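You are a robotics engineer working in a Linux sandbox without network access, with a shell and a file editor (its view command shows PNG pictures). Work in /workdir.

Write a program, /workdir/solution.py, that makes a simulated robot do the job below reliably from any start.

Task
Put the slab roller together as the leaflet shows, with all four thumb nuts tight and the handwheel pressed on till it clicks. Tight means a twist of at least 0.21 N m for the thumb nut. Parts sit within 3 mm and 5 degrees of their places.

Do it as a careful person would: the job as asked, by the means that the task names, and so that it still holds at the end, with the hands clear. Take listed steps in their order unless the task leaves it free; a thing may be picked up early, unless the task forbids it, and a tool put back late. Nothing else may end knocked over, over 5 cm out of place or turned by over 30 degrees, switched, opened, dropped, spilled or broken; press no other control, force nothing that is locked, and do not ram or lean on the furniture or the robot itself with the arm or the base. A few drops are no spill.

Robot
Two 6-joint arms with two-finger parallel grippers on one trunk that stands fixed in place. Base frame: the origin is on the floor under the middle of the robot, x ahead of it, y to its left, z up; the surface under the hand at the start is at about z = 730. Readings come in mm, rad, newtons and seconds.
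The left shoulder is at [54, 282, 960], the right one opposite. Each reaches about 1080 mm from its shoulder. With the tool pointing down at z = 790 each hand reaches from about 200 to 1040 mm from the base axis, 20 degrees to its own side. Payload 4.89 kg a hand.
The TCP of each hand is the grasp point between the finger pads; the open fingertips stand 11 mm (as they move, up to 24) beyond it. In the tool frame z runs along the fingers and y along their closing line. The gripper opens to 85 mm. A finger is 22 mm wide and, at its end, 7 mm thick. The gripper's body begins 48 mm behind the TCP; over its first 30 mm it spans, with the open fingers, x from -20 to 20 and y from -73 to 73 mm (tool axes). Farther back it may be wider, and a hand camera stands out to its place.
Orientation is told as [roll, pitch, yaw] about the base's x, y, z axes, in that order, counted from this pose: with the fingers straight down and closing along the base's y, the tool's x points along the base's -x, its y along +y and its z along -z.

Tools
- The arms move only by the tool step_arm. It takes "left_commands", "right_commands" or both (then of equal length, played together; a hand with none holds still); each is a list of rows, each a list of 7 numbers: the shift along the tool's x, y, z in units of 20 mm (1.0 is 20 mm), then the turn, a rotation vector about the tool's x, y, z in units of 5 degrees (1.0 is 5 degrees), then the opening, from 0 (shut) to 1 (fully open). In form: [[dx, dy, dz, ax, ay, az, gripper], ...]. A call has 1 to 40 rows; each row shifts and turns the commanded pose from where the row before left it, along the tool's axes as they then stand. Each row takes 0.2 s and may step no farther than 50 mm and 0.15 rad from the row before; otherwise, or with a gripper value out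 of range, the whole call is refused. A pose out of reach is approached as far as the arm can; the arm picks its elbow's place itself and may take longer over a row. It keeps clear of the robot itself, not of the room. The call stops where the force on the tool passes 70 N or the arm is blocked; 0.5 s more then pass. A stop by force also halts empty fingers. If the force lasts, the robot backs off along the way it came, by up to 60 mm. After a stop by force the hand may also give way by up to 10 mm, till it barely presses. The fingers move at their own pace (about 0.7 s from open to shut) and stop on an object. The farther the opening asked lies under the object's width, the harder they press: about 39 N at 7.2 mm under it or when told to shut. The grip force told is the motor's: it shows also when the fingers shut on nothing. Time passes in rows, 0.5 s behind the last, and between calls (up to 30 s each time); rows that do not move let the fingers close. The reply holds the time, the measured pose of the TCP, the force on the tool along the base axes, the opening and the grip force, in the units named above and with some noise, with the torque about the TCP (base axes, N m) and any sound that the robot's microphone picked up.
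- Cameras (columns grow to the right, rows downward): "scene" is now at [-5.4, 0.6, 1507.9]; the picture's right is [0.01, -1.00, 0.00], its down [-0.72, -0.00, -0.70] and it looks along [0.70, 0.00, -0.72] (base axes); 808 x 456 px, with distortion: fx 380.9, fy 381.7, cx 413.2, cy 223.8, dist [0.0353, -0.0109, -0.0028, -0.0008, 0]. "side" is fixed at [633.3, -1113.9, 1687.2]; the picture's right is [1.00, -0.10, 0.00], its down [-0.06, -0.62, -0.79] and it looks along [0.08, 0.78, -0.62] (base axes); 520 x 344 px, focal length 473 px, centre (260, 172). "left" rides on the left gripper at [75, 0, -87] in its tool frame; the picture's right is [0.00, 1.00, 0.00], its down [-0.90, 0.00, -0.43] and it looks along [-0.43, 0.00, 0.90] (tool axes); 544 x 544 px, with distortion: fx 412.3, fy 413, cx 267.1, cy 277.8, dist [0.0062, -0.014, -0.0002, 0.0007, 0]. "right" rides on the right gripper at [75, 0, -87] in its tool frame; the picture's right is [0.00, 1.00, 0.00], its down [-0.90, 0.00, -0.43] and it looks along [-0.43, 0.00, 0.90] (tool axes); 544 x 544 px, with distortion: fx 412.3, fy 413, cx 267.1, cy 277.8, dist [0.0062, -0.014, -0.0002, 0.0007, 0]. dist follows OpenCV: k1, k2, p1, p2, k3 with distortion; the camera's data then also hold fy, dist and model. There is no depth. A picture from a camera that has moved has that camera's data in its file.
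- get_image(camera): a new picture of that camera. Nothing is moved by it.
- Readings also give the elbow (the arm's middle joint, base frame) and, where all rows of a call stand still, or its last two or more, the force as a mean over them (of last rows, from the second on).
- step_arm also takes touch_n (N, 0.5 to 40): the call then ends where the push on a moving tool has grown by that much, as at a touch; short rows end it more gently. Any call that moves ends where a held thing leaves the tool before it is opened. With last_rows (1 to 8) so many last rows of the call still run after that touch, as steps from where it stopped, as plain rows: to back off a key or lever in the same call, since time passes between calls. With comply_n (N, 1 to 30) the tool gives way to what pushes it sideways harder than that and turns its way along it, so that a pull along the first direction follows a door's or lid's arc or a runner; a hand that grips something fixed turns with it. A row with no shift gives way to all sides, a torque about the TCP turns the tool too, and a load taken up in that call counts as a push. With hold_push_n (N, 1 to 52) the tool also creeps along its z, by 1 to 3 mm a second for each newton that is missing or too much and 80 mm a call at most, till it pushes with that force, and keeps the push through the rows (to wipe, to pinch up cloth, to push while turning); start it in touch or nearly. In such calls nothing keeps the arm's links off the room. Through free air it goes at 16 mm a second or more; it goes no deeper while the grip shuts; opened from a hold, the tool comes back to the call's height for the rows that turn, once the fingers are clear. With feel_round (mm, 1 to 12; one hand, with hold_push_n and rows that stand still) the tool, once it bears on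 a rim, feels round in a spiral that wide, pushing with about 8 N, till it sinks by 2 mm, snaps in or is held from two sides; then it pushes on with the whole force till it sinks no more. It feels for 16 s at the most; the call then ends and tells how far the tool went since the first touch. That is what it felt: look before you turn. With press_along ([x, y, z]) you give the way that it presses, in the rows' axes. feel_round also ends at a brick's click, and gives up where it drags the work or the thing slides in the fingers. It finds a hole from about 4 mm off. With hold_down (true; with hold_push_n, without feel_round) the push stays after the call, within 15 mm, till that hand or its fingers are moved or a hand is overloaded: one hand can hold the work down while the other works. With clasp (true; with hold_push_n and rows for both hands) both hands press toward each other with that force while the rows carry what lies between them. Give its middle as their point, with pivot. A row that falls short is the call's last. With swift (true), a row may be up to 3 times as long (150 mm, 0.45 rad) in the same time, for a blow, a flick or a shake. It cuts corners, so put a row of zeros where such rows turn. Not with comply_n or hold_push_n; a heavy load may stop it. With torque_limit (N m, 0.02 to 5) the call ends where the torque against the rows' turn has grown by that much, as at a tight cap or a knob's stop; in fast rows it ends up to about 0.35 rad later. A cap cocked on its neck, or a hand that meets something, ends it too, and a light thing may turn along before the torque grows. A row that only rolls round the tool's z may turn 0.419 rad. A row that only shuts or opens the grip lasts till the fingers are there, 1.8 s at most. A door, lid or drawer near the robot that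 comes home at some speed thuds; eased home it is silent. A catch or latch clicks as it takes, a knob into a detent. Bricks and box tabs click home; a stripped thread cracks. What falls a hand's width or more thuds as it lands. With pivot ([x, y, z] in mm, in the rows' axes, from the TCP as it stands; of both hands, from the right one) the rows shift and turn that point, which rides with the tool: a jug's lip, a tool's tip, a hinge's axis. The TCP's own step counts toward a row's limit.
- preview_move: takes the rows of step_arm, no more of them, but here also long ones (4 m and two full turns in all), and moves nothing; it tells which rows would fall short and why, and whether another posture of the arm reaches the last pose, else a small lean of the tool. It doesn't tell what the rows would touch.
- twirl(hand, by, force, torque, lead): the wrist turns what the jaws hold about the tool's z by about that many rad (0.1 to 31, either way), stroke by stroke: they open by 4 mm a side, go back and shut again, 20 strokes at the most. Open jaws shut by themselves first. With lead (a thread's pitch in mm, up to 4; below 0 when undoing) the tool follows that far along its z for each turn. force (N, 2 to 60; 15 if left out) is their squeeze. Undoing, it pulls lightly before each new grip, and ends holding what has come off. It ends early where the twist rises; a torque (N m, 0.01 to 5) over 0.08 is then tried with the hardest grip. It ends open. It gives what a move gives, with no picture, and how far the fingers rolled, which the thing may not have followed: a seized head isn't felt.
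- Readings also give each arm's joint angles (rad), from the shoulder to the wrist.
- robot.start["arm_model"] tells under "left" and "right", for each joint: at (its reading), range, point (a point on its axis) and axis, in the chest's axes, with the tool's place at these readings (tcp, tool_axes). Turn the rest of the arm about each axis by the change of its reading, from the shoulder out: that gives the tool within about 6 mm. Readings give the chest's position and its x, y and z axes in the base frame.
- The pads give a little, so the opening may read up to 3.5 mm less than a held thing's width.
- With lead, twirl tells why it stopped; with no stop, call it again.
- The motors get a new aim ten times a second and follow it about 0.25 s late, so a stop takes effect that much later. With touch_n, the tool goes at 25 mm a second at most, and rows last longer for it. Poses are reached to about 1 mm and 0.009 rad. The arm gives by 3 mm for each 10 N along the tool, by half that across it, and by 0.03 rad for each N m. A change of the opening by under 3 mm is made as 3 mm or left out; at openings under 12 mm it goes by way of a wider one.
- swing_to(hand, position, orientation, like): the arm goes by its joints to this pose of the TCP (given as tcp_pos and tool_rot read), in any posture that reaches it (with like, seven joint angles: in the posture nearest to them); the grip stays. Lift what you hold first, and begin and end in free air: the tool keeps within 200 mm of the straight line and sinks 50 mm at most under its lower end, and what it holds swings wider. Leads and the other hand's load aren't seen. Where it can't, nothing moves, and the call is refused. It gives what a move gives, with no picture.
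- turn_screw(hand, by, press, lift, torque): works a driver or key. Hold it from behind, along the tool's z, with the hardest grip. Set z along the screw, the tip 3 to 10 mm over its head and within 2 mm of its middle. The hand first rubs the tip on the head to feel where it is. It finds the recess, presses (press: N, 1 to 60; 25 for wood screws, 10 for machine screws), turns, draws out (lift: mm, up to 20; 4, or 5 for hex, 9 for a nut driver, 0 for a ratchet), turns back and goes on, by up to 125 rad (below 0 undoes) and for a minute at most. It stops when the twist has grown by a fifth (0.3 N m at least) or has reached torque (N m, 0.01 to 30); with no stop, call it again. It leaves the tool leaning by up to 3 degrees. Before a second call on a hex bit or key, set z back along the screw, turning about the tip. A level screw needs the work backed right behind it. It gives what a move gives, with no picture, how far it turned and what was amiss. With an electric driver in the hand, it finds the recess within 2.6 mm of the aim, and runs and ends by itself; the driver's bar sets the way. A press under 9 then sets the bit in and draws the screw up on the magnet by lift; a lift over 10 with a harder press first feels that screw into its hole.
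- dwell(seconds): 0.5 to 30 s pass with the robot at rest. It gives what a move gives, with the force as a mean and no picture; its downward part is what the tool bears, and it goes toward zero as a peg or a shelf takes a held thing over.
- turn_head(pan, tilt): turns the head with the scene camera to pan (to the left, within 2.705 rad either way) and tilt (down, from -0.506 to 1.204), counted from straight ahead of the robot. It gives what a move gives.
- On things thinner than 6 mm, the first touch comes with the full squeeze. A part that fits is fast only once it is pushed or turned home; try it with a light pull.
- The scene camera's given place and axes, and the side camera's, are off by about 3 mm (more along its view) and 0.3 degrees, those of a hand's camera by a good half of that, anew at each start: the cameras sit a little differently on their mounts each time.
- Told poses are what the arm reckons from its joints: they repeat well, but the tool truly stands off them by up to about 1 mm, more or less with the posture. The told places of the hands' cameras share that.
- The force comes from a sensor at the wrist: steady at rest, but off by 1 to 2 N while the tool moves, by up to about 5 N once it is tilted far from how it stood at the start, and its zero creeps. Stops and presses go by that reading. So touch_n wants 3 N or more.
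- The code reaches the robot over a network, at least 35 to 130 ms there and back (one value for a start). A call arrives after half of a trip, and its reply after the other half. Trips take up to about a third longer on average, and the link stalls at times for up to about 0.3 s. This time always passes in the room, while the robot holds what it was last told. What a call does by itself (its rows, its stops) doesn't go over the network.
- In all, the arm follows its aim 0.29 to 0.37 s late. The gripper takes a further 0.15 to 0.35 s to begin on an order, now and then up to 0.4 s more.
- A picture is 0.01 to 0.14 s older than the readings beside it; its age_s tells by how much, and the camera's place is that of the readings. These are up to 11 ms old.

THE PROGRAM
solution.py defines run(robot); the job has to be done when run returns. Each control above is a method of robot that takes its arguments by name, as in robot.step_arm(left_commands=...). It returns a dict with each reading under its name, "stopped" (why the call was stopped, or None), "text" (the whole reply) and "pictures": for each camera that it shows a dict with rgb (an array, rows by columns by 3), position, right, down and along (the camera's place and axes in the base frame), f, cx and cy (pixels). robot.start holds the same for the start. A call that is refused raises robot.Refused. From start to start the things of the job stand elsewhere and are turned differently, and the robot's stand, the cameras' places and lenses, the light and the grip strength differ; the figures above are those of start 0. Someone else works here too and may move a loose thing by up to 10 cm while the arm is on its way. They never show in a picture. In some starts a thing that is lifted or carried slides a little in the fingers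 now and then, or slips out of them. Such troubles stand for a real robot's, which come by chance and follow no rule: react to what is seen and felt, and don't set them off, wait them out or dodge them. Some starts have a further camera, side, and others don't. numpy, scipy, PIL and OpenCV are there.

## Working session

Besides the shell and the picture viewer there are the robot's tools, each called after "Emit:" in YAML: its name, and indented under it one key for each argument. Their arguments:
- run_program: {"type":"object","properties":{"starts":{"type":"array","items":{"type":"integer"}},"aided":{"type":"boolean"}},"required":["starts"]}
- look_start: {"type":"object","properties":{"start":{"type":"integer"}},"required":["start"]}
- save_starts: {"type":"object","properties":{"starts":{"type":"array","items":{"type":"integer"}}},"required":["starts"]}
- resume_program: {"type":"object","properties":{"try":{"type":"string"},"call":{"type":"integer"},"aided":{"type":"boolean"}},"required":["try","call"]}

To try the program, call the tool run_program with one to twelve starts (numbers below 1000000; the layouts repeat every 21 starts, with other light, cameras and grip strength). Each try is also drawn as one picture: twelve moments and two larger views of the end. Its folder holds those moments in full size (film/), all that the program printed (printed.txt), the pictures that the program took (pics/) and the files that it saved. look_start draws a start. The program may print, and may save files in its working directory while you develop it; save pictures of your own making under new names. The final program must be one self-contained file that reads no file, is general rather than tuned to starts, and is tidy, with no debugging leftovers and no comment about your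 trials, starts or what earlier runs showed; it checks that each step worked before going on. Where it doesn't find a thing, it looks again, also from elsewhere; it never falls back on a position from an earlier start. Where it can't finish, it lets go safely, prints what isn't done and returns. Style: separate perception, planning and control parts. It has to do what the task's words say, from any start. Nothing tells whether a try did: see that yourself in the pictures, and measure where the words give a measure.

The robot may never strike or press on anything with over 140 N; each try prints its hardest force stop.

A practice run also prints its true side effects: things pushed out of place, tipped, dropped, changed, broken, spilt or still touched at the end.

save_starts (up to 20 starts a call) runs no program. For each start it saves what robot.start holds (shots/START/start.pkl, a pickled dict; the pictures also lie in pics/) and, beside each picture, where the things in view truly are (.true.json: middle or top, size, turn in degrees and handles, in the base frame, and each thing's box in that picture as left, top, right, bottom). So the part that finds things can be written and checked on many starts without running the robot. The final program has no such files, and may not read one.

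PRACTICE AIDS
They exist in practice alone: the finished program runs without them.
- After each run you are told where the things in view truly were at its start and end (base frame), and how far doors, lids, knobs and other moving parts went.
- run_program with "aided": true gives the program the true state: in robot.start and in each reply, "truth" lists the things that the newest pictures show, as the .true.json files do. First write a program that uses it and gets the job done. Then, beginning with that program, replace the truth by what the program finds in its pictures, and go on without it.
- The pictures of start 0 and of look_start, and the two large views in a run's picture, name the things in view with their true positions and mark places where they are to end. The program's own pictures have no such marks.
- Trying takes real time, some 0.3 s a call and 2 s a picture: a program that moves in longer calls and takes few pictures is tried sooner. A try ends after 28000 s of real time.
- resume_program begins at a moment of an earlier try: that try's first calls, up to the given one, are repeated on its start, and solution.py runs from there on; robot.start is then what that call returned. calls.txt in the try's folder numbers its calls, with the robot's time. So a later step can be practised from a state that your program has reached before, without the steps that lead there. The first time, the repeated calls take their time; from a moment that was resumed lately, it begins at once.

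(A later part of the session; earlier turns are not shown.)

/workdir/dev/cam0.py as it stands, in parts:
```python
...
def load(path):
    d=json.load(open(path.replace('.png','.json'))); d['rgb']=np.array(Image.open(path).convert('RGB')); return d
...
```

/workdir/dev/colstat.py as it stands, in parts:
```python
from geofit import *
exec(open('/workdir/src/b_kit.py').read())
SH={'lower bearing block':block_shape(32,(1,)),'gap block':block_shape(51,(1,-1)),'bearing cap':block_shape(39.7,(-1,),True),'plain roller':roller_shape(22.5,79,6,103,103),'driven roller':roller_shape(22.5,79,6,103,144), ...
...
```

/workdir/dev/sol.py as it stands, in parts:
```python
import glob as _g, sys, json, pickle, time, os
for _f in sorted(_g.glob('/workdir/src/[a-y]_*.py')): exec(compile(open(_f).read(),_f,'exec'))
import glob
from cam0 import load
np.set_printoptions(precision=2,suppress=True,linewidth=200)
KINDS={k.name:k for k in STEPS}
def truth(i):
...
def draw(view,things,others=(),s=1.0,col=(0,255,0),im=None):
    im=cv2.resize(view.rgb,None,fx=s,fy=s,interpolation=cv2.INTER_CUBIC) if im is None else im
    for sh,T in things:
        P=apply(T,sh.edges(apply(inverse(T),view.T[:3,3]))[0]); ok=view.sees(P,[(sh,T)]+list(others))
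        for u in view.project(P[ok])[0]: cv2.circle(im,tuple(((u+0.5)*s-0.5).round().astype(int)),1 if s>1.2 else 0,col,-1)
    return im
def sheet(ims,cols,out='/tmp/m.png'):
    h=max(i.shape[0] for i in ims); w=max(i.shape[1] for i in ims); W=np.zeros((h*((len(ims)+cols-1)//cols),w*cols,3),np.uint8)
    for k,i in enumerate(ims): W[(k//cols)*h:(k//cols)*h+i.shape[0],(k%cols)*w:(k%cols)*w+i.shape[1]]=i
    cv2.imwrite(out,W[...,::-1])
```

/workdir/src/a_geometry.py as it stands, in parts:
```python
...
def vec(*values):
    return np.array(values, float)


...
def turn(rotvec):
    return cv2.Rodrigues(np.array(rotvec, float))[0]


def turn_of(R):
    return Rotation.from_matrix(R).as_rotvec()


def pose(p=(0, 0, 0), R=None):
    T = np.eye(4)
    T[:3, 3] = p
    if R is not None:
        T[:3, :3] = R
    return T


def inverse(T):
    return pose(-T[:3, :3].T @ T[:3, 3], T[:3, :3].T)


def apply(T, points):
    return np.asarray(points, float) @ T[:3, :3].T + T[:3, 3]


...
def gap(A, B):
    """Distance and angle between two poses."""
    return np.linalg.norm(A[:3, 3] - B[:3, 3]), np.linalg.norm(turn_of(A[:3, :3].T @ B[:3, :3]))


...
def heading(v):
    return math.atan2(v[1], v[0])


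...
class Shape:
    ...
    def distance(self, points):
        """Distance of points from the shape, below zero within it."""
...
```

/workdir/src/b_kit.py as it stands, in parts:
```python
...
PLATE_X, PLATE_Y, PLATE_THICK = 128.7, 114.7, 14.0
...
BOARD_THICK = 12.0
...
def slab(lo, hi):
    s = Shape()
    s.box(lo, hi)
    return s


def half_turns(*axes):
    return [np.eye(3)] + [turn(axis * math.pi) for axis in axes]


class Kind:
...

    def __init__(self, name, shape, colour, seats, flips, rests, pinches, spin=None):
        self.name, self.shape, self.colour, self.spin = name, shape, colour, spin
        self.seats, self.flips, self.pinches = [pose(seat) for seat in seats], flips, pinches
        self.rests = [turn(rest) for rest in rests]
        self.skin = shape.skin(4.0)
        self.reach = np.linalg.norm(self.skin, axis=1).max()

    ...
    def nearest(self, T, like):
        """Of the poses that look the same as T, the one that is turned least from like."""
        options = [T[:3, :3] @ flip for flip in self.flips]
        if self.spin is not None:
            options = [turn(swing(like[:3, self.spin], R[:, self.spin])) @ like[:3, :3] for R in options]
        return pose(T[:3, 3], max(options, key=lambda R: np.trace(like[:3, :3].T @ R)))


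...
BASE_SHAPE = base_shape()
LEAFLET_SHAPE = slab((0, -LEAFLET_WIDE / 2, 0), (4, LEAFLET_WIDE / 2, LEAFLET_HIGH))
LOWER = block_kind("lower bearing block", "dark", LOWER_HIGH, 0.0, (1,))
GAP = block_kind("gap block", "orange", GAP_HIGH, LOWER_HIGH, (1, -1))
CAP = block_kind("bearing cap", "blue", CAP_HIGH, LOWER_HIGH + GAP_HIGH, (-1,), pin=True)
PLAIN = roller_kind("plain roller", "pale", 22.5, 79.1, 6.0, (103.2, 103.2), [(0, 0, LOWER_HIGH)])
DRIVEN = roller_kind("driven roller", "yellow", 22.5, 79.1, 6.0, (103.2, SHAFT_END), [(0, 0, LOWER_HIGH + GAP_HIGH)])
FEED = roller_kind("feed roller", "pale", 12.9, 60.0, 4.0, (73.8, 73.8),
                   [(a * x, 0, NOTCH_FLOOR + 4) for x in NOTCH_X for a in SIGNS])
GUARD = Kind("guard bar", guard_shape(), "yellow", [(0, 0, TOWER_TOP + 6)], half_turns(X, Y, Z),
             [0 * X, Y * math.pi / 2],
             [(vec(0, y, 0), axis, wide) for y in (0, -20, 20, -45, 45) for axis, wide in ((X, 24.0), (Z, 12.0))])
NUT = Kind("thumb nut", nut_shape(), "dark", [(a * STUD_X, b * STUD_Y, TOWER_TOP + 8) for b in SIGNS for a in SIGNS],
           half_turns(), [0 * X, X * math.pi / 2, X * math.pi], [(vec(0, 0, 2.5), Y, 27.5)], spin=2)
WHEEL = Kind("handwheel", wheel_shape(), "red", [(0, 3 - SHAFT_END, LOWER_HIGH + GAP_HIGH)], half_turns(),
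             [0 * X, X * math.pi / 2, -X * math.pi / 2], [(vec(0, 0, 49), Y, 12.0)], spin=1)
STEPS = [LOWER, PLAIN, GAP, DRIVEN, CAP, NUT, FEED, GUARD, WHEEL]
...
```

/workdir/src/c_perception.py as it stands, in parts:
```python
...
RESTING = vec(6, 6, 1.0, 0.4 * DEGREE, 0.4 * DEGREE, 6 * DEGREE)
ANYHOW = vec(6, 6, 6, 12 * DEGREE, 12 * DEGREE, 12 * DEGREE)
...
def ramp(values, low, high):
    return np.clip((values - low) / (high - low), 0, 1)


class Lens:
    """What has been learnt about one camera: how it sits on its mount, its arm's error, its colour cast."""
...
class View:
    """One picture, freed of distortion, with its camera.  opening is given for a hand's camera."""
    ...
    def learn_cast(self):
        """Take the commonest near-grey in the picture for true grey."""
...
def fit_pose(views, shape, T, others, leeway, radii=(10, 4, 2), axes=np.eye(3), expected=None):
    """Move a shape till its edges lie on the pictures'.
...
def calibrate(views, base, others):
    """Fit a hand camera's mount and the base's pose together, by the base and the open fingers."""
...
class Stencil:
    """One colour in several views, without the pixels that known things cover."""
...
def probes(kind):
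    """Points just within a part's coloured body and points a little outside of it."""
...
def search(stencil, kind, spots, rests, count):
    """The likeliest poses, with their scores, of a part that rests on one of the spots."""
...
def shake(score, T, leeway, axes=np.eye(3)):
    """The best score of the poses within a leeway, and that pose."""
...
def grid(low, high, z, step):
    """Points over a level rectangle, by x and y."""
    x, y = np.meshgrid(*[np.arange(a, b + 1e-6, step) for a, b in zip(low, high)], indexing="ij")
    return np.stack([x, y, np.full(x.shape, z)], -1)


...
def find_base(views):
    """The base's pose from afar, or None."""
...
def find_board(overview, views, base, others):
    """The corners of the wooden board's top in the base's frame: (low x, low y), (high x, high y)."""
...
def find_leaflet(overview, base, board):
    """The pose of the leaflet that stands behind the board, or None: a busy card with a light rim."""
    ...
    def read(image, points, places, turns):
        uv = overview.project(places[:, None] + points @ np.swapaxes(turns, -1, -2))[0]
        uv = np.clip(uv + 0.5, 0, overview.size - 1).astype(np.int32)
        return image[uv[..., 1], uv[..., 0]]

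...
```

```bash
cd /workdir; ls runs/007_start12/pics; cat dev/cam0.py | head -12; cat > src/d_world.py <<'E'
class Part:
    """A part of the kit.  T is None while it is missing; seat is set once it is fitted."""

    def __init__(self, kind):
        self.kind, self.T, self.seat = kind, None, None


class World:
    """Where things are, as far as the pictures have shown."""

    def __init__(self, base, board, leaflet):
        self.base, self.board = base, board
        self.fixtures = [(BASE_SHAPE, base)] + ([] if leaflet is None else [(LEAFLET_SHAPE, leaflet)])
        self.parts = [Part(kind) for kind in STEPS for _ in kind.seats]
        self.holder = None

    def things(self, *without):
        """Shapes and poses of all that is known."""
        return (self.fixtures + ([] if self.holder is None else [(HOLDER_SHAPE, self.holder)])
                + [(part.kind.shape, part.T) for part in self.parts if part.T is not None and part not in without])

    def of(self, kind):
        return [part for part in self.parts if part.kind is kind]

    def ground(self, points, grow=0.0):
        """The height of the table, the board or the plate under each of the points."""
        q = apply(inverse(self.base), points)[..., :2]
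        on_board = ((q > self.board[0] - grow) & (q < self.board[1] + grow)).all(-1)
        on_plate = (np.abs(q) < vec(PLATE_X, PLATE_Y) + grow).all(-1)
        return self.base[2, 3] - PLATE_THICK * ~on_plate - BOARD_THICK * ~on_board

    def lift_off(self, kind, T):
        """How far a part's lowest point stands over the ground."""
        skin = apply(T, kind.skin)
        return (skin[:, 2] - self.ground(skin, -1.0)).min()

    def spots(self, around=None, reach=130.0):
        """Points on the ground, on and around the board or near a place."""
        spots = apply(self.base, grid(self.board[0] - (50, 90), self.board[1] + (220, 90), 0, 4).reshape(-1, 3))
        if around is not None:
            spots = spots[np.linalg.norm(spots[:, :2] - around[:2], axis=1) < reach]
        spots[:, 2] = self.ground(spots, 4.0)
        return spots

    def crowded(self, kind, T, others):
        """Whether a part there would be within something else."""
        inner = apply(T, probes(kind)[0])
        return any((shape.distance(apply(inverse(there), inner)) < -1.5).mean() > 0.08 for shape, there in others)

    def judge(self, views, stencil, kind, T, others, leeway):
        """Fit a part near T, whichever way round suits best; gives a score up to about 2 and the pose."""
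        options, tried = [], []
        for flip in half_turns(Z, X):
            start = T @ pose(R=flip)
            if all(gap(kind.nearest(start, other), other)[1] > 0.1 for other in tried):
                tried.append(start)
                fitted, share = fit_pose(views, kind.shape, start, others, leeway, (7, 4, 2))
                colour = stencil.score(kind, fitted[None, :3, 3], fitted[:3, :3])[0]
                floating = ramp(abs(self.lift_off(kind, fitted)), 2.5, 14.0)
                options.append((share + min(colour, 0.7) / 0.7 - 0.5 * floating - 0.02 * len(options), fitted))
        return max(options, key=lambda option: option[0])

    def find(self, views, kind, around=None):
        """Look for the missing parts of a kind, first in its usual way of lying."""
        for rests in (kind.rests[:1], kind.rests[1:] + kind.leanings):
            missing = [part for part in self.of(kind) if part.T is None]
            if not missing or not rests:
                return
            others = self.things()
            stencil = Stencil(views, kind.colour, [thing for thing in others if thing[0] is not BASE_SHAPE
                                                   or kind.colour in ("blue", "orange")])
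            found = []
            for score, T in search(stencil, kind, self.spots(around), rests, 3 * len(missing) + 3):
                if score > 0.25 and not self.crowded(kind, T, others):
                    T = shake(functools.partial(stencil.score, kind), T, RESTING * (0.5, 0.5, 0.3, 1, 1, 0.7))[1]
                    option = self.judge(views, stencil, kind, T, others, RESTING)
                    if 0.9 < option[0] < 1.7:
                        option = max(option, self.judge(views, stencil, kind, T, others, ANYHOW),
                                     key=lambda option: option[0])
                    found.append(option)
            for score, T in sorted(found, key=lambda option: -option[0]):
                note("find", kind.name, round(score, 2), apply(inverse(self.base), T[:3, 3]))
                if missing and score > 1.3 and not self.crowded(kind, T, self.things()):
                    missing.pop().T = T

    def find_all(self, views, around=None):
        for kind in (GAP, CAP, WHEEL, DRIVEN, GUARD, PLAIN, FEED, LOWER, NUT):
            self.find(views, kind, around)


E
python3 - <<'E'
p='/workdir/src/b_kit.py'; s=open(p).read()
s=s.replace("def __init__(self, name, shape, colour, seats, flips, rests, pinches, spin=None):","def __init__(self, name, shape, colour, seats, flips, rests, pinches, spin=None, leanings=()):")
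s=s.replace("        self.rests = [turn(rest) for rest in rests]\n","        self.rests, self.leanings = [turn(rest) for rest in rests], [turn(rest) for rest in leanings]\n")
s=s.replace("[(vec(0, 0, 2.5), Y, 27.5)], spin=2)","[(vec(0, 0, 2.5), Y, 27.5)], spin=2,\n           leanings=[X * 0.45, X * 0.9])")
s=s.replace("LEAFLET_SHAPE =","HOLDER_SHAPE = slab((-42, -13, 0), (42, 13, 20))\nLEAFLET_SHAPE =")
open(p,'w').write(s)
p='/workdir/dev/sol.py'; s=open(p).read()
s=s.replace("import glob\n","import glob\nVERB=[0]\ndef note(*a):\n    if VERB[0]: print(*a)\n")
open(p,'w').write(s)
E
cat > dev/t_find.py <<'E'
from sol import *
def survey(run):
    fs=sorted(glob.glob(f'/workdir/runs/{run}/pics/*.png')); L={k:Lens() for k in('scene','left','right')}; V={k:[] for k in L}
    for f in fs:
        k=f[:-4].split('_')[-1]
        if k in L and not os.path.basename(f).startswith('000'): V[k].append(View(load(f),L[k],None if k=='scene' else 85.))
    for k in V: V[k][0].learn_cast()
    Bs=[]
    for k in('left','right'):
        B=find_base(V[k]); B,sh=calibrate(V[k],B,[]); Bs.append(B)
    B=pose((Bs[0][:3,3]+Bs[1][:3,3])/2,turn(Z*heading(Bs[0][:3,0]+Bs[1][:3,0])))
    for k,b in zip(('left','right'),Bs): L[k].offset=B[:3,3]-b[:3,3]
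    sc=V['scene'][0]; L['scene'].offset=B[:3,3]-find_base([sc])[:3,3]
    hv=V['left']+V['right']; bd=find_board(sc,hv,B,[(BASE_SHAPE,B)])
    return World(B,bd,find_leaflet(sc,B,bd)),hv,sc,Bs
if __name__=='__main__':
  VERB[0]=int(os.environ.get('V',0)); ims=[]
  for run in sys.argv[1:]:
    t0=time.time(); W,hv,sc,Bs=survey(run); tr,b=truth(int(run.split('start')[1])%21); t1=time.time()
    W.find_all(hv)
    print(run,[(B[:3,3]-b).round(2) for B in Bs],[np.degrees(turn_of(B[:3,:3])).round(2) for B in Bs],W.board.ravel(),'%.1f %.1f'%(t1-t0,time.time()-t1))
    o=[]
    for p in W.parts:
        if p.T is None: o.append(p.kind.name+' MISSING'); continue
        c=[(np.linalg.norm(T[:3,3]-p.T[:3,3]),T) for k,T,t in tr if k is p.kind]
        if not c or min(x[0] for x in c)>15: o.append(f'{p.kind.name[:5]} at {(p.T[:3,3]-b).round()} axis {p.T[:3,p.kind.spin or 0]}'); continue
        d,T=min(c,key=lambda x:x[0]); o.append(f'{p.kind.name[:3]} {d:.1f}/{np.degrees(gap(p.kind.nearest(p.T,T),T)[1]):.1f}')
    print('  ',' | '.join(o))
    ims+=[draw(v,W.things(),W.things()) for v in hv]
  sheet(ims[:6],3)
E
cd dev; python3 t_find.py 007_start14 007_start12 007_start0 007_start11
```

```text
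000_left.json
000_left.png
000_right.json
000_right.png
000_scene.json
000_scene.png
000_side.json
000_side.png
006_scene.json
006_scene.png
008_left.json
008_left.png
011_left.json
011_left.png
013_left.json
013_left.png
017_right.json
017_right.png
020_right.json
020_right.png
023_right.json
023_right.png
import numpy as np, json, cv2, glob
from PIL import Image
def load(path):
    d=json.load(open(path.replace('.png','.json'))); d['rgb']=np.array(Image.open(path).convert('RGB')); return d
def ray(d,uv):
    K=np.array([[d['f'],0,d['cx']],[0,d.get('fy',d['f']),d['cy']],[0,0,1]])
    n=cv2.undistortPoints(np.array(uv,float).reshape(-1,1,2),K,np.array(d.get('dist',[0]*5),float)).reshape(-1,2)
    R=np.array([d['right'],d['down'],d['along']]).T
    v=np.c_[n,np.ones(len(n))]@R.T
    return np.array(d['position']), v/np.linalg.norm(v,axis=1,keepdims=True)
def onz(d,uv,z):
    o,v=ray(d,uv); return o+v*((z-o[2])/v[:,2:3])
007_start14 [array([-0.69, -0.36, -0.82]), array([ 0.7 ,  0.78, -0.05])] [array([-0.05, -0.12,  0.01]), array([-0.01, -0.05, -0.04])] [-194.52 -427.11  153.88  451.35] 3.9 51.5
   low 0.7/178.8 | low 0.9/0.2 | plain roller MISSING | gap 0.8/0.2 | gap 0.9/0.2 | dri 0.8/0.1 | bea 0.9/0.3 | bea 0.8/0.2 | thu 2.6/44.5 | thu 3.5/76.1 | thu 0.7/1.3 | thumb at [  64. -314.   -6.] axis [-0. -0.  1.] | fee 0.5/0.4 | fee 3.0/1.1 | fee 1.2/0.5 | fee 1.5/0.5 | gua 0.9/0.6 | handw at [  86. -366.   40.] axis [0. 1. 0.]
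007_start12 [array([ 0.79,  0.33, -0.13]), array([0.5 , 0.33, 0.32])] [array([-0.03, -0.22, -0.  ]), array([-0.14, -0.08,  0.02])] [-194.4  -426.7   153.81  451.28] 2.8 47.7
   low 0.5/0.4 | low 0.5/180.0 | plain roller MISSING | gap 0.5/0.4 | gap 0.3/0.2 | dri 1.0/0.5 | bea 0.6/0.3 | bea 0.8/1.4 | thu 0.5/0.1 | thu 0.9/0.2 | thu 0.9/0.1 | thumb at [ 198. -263.  -18.] axis [ 0. -0.  1.] | fee 1.1/0.2 | fee 0.8/0.6 | fee 0.6/0.4 | fee 1.0/0.5 | gua 0.5/0.7 | handw at [  88. -366.   40.] axis [-0.  1. -0.]
007_start0 [array([-0.28, -0.41, -0.33]), array([0.38, 0.67, 0.01])] [array([-0.05, -0.13, -0.05]), array([-0.03, -0.05, -0.07])] [-194.49 -426.94  153.93  451.39] 2.6 53.0
   low 0.6/0.2 | low 0.6/0.3 | plain roller MISSING | gap 0.6/0.4 | gap 0.6/0.3 | dri 0.4/0.2 | bea 0.3/0.4 | bea 0.7/0.2 | thu 0.5/6.7 | thumb at [ 171. -305.  -17.] axis [0. 0. 1.] | thu 0.3/0.1 | thu 0.3/0.1 | fee 0.5/0.3 | fee 0.4/0.1 | fee 0.2/0.3 | fee 0.4/0.3 | gua 0.6/0.3 | handw at [  86. -366.   41.] axis [-0.  1.  0.]
007_start11 [array([ 0.79, -0.85, -0.25]), array([0.9 , 0.47, 0.27])] [array([-0.04, -0.22, -0.15]), array([-0.04, -0.18, -0.02])] [-204.   -427.21  154.1   451.3 ] 2.9 51.9
   low 1.0/0.4 | low 0.9/0.2 | plain roller MISSING | gap 1.1/0.4 | gap 0.9/0.4 | dri 1.4/0.0 | bea 0.9/0.3 | bea 1.3/0.3 | thu 2.8/110.9 | thu 0.8/1.1 | thumb at [  54. -257.   -5.] axis [ 0. -0.  1.] | thu 0.8/0.1 | fee 1.5/0.4 | fee 1.8/0.7 | fee 1.8/0.4 | fee 2.1/0.4 | gua 0.9/0.7 | handw at [  87. -366.   41.] axis [0. 1. 0.]
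```

```bash
cd /workdir/dev; V=1 python3 -m cProfile -o /tmp/prof t_find.py 007_start14 | cut -c1-150 | head -80; python3 -c "
import pstats; pstats.Stats('/tmp/prof').sort_stats('cumtime').print_stats(22)" | cut -c1-150 | tail -28
```

```text
find gap block 1.86 [ 24.68 213.32  11.13]
find gap block 1.86 [ 24.67 213.32  11.13]
find gap block 1.85 [ 24.68 213.32  11.14]
find gap block 1.85 [-110.35  213.24   11.23]
find gap block 1.84 [-110.35  213.23   11.23]
find gap block 1.84 [-110.35  213.23   11.24]
find gap block 1.3 [-123.85  213.15   11.41]
find gap block 1.17 [-136.28  213.22   11.83]
find gap block 1.12 [-22.65 213.32  11.22]
find bearing cap 1.62 [ 98.13 381.22   6.51]
find bearing cap 1.62 [ 98.01 381.14   6.69]
find bearing cap 1.62 [ 98.12 381.22   6.48]
find bearing cap 1.62 [ 98.09 381.18   6.55]
find bearing cap 1.62 [ 97.99 381.13   6.71]
find bearing cap 1.61 [-164.36   12.04    5.63]
find bearing cap 1.61 [-164.36   12.04    5.62]
find bearing cap 1.13 [-164.7     2.72    5.37]
find bearing cap 0.91 [ 96.08 399.46   5.86]
find handwheel 1.43 [  86.57 -366.4    40.44]
find handwheel 1.42 [  86.63 -366.47   40.21]
find handwheel 1.41 [  86.63 -366.48   40.19]
find handwheel 1.39 [  86.62 -366.48   40.21]
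find handwheel 0.88 [  88.48 -353.64   40.74]
find handwheel 0.8 [  65.02 -363.41   42.73]
find driven roller 1.54 [ -73.77 -259.93    7.83]
find driven roller 1.54 [ -73.77 -259.94    7.83]
find driven roller 1.53 [ -73.76 -259.94    7.84]
find driven roller 1.52 [ -73.77 -259.96    7.84]
find driven roller 1.21 [ -73.72 -286.8     7.65]
find driven roller 1.18 [ -73.77 -242.33    7.77]
find guard bar 1.77 [  -8.22 -268.18   -8.38]
find guard bar 1.77 [  -8.22 -268.18   -8.37]
find guard bar 1.77 [  -8.23 -268.16   -8.37]
find guard bar 1.45 [  -8.65 -246.21   -8.08]
find guard bar 1.42 [  -8.65 -293.13   -7.85]
find guard bar 1.38 [  -8.65 -299.66   -7.8 ]
find plain roller 1.28 [-148.62 -260.04    8.28]
find plain roller 0.98 [-148.66 -245.87    8.17]
find plain roller 0.77 [-138.54 -260.11   13.34]
find plain roller 0.73 [-138.77 -281.47   10.76]
find plain roller 0.72 [-150.21 -280.28    6.82]
find plain roller 0.71 [  46.98 -447.47   -3.99]
find feed roller 1.86 [-144.59  373.65    0.75]
find feed roller 1.85 [-144.59  373.76    0.68]
find feed roller 1.85 [-144.58  373.82    0.61]
find feed roller 1.8 [-82.74 373.94   0.42]
find feed roller 1.8 [-82.72 374.07   0.35]
find feed roller 1.8 [-82.73 374.03   0.38]
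find feed roller 1.76 [-21.27 373.28   2.13]
find feed roller 1.74 [-21.19 373.13   1.99]
find feed roller 1.73 [ 41.52 374.33  -0.9 ]
find feed roller 1.72 [ 41.51 374.12  -0.89]
find feed roller 1.72 [ 41.55 374.3   -0.95]
find feed roller 1.7 [-20.72 373.82   0.06]
find feed roller 1.51 [-144.65  386.84    1.57]
find feed roller 1.44 [-21.26 386.98   2.04]
find feed roller 1.16 [-144.66  408.23    1.24]
find lower bearing block 1.78 [ 24.67 160.2    1.62]
find lower bearing block 1.78 [ 24.67 160.21   1.62]
find lower bearing block 1.78 [ 24.67 160.21   1.61]
find lower bearing block 1.32 [ 34.14 160.22   1.65]
find lower bearing block 1.31 [-192.24  156.62    2.75]
find lower bearing block 1.05 [ -0.84 160.21   1.77]
find lower bearing block 1.05 [ -0.89 160.21   1.76]
find lower bearing block 0.98 [ 58.37 160.12   1.68]
find lower bearing block 0.83 [-194.11  142.85    1.81]
find thumb nut 1.78 [  63.9  -313.93   -6.06]
find thumb nut 1.76 [  63.9  -313.9    -6.08]
find thumb nut 1.71 [190.92  -7.79 -18.23]
find thumb nut 1.7 [191.03  -7.81 -18.2 ]
find thumb nut 1.69 [190.91  -7.8  -18.21]
find thumb nut 1.34 [ 168.72 -201.31  -15.19]
find thumb nut 1.33 [ 169.17 -201.16  -14.12]
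find thumb nut 1.33 [ 167.66 -288.12  -15.67]
find thumb nut 1.31 [ 168.81 -201.15  -13.65]
find thumb nut 1.3 [ 168.27 -288.23  -15.86]
find thumb nut 1.27 [ 166.13 -288.47  -16.88]
find thumb nut 1.25 [ 168.91 -201.47  -16.58]
find thumb nut 1.23 [ 163.32 -287.16  -12.6 ]
find thumb nut 1.1 [190.58  -1.81 -18.04]
   Ordered by: cumulative time
   List reduced from 2568 to 22 due to restriction <22>

   ncalls  tottime  percall  cumtime  percall filename:lineno(function)
    405/1    0.004    0.000   67.835   67.835 {built-in method builtins.exec}
        1    0.001    0.001   67.835   67.835 t_find.py:1(<module>)
        1    0.000    0.000   63.216   63.216 /workdir/src/d_world.py:86(find_all)
        9    0.004    0.000   63.216    7.024 /workdir/src/d_world.py:63(find)
     1109    0.029    0.000   39.630    0.036 /workdir/src/c_perception.py:274(score)
     2247    9.798    0.004   38.551    0.017 /workdir/src/c_perception.py:265(share)
        9    0.037    0.004   30.930    3.437 /workdir/src/c_perception.py:317(search)
      233    0.211    0.001   22.306    0.096 /workdir/src/c_perception.py:211(fit_pose)
      130    0.010    0.000   20.951    0.161 /workdir/src/d_world.py:50(judge)
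    41832   10.762    0.000   19.532    0.000 /workdir/src/c_perception.py:51(project)
      743    0.011    0.000   18.169    0.024 /workdir/src/c_perception.py:198(outlines)
     4787    0.022    0.000   18.156    0.004 /workdir/src/c_perception.py:199(<genexpr>)
     4044    0.242    0.000   18.135    0.004 /workdir/src/c_perception.py:160(__init__)
     4122    0.312    0.000   12.685    0.003 /workdir/src/c_perception.py:60(sees)
   758604   11.962    0.000   11.962    0.000 {method 'reduce' of 'numpy.ufunc' objects}
    27669    5.382    0.000   11.298    0.000 /workdir/src/a_geometry.py:149(hides)
       84    0.153    0.002    9.627    0.115 /workdir/src/c_perception.py:341(shake)
   145389    8.397    0.000    8.440    0.000 /workdir/src/a_geometry.py:45(apply)
   392147    0.212    0.000    8.397    0.000 {method 'sum' of 'numpy.ndarray' objects}
     2244    0.292    0.000    3.677    0.002 /workdir/src/c_perception.py:120(edges_across)
```

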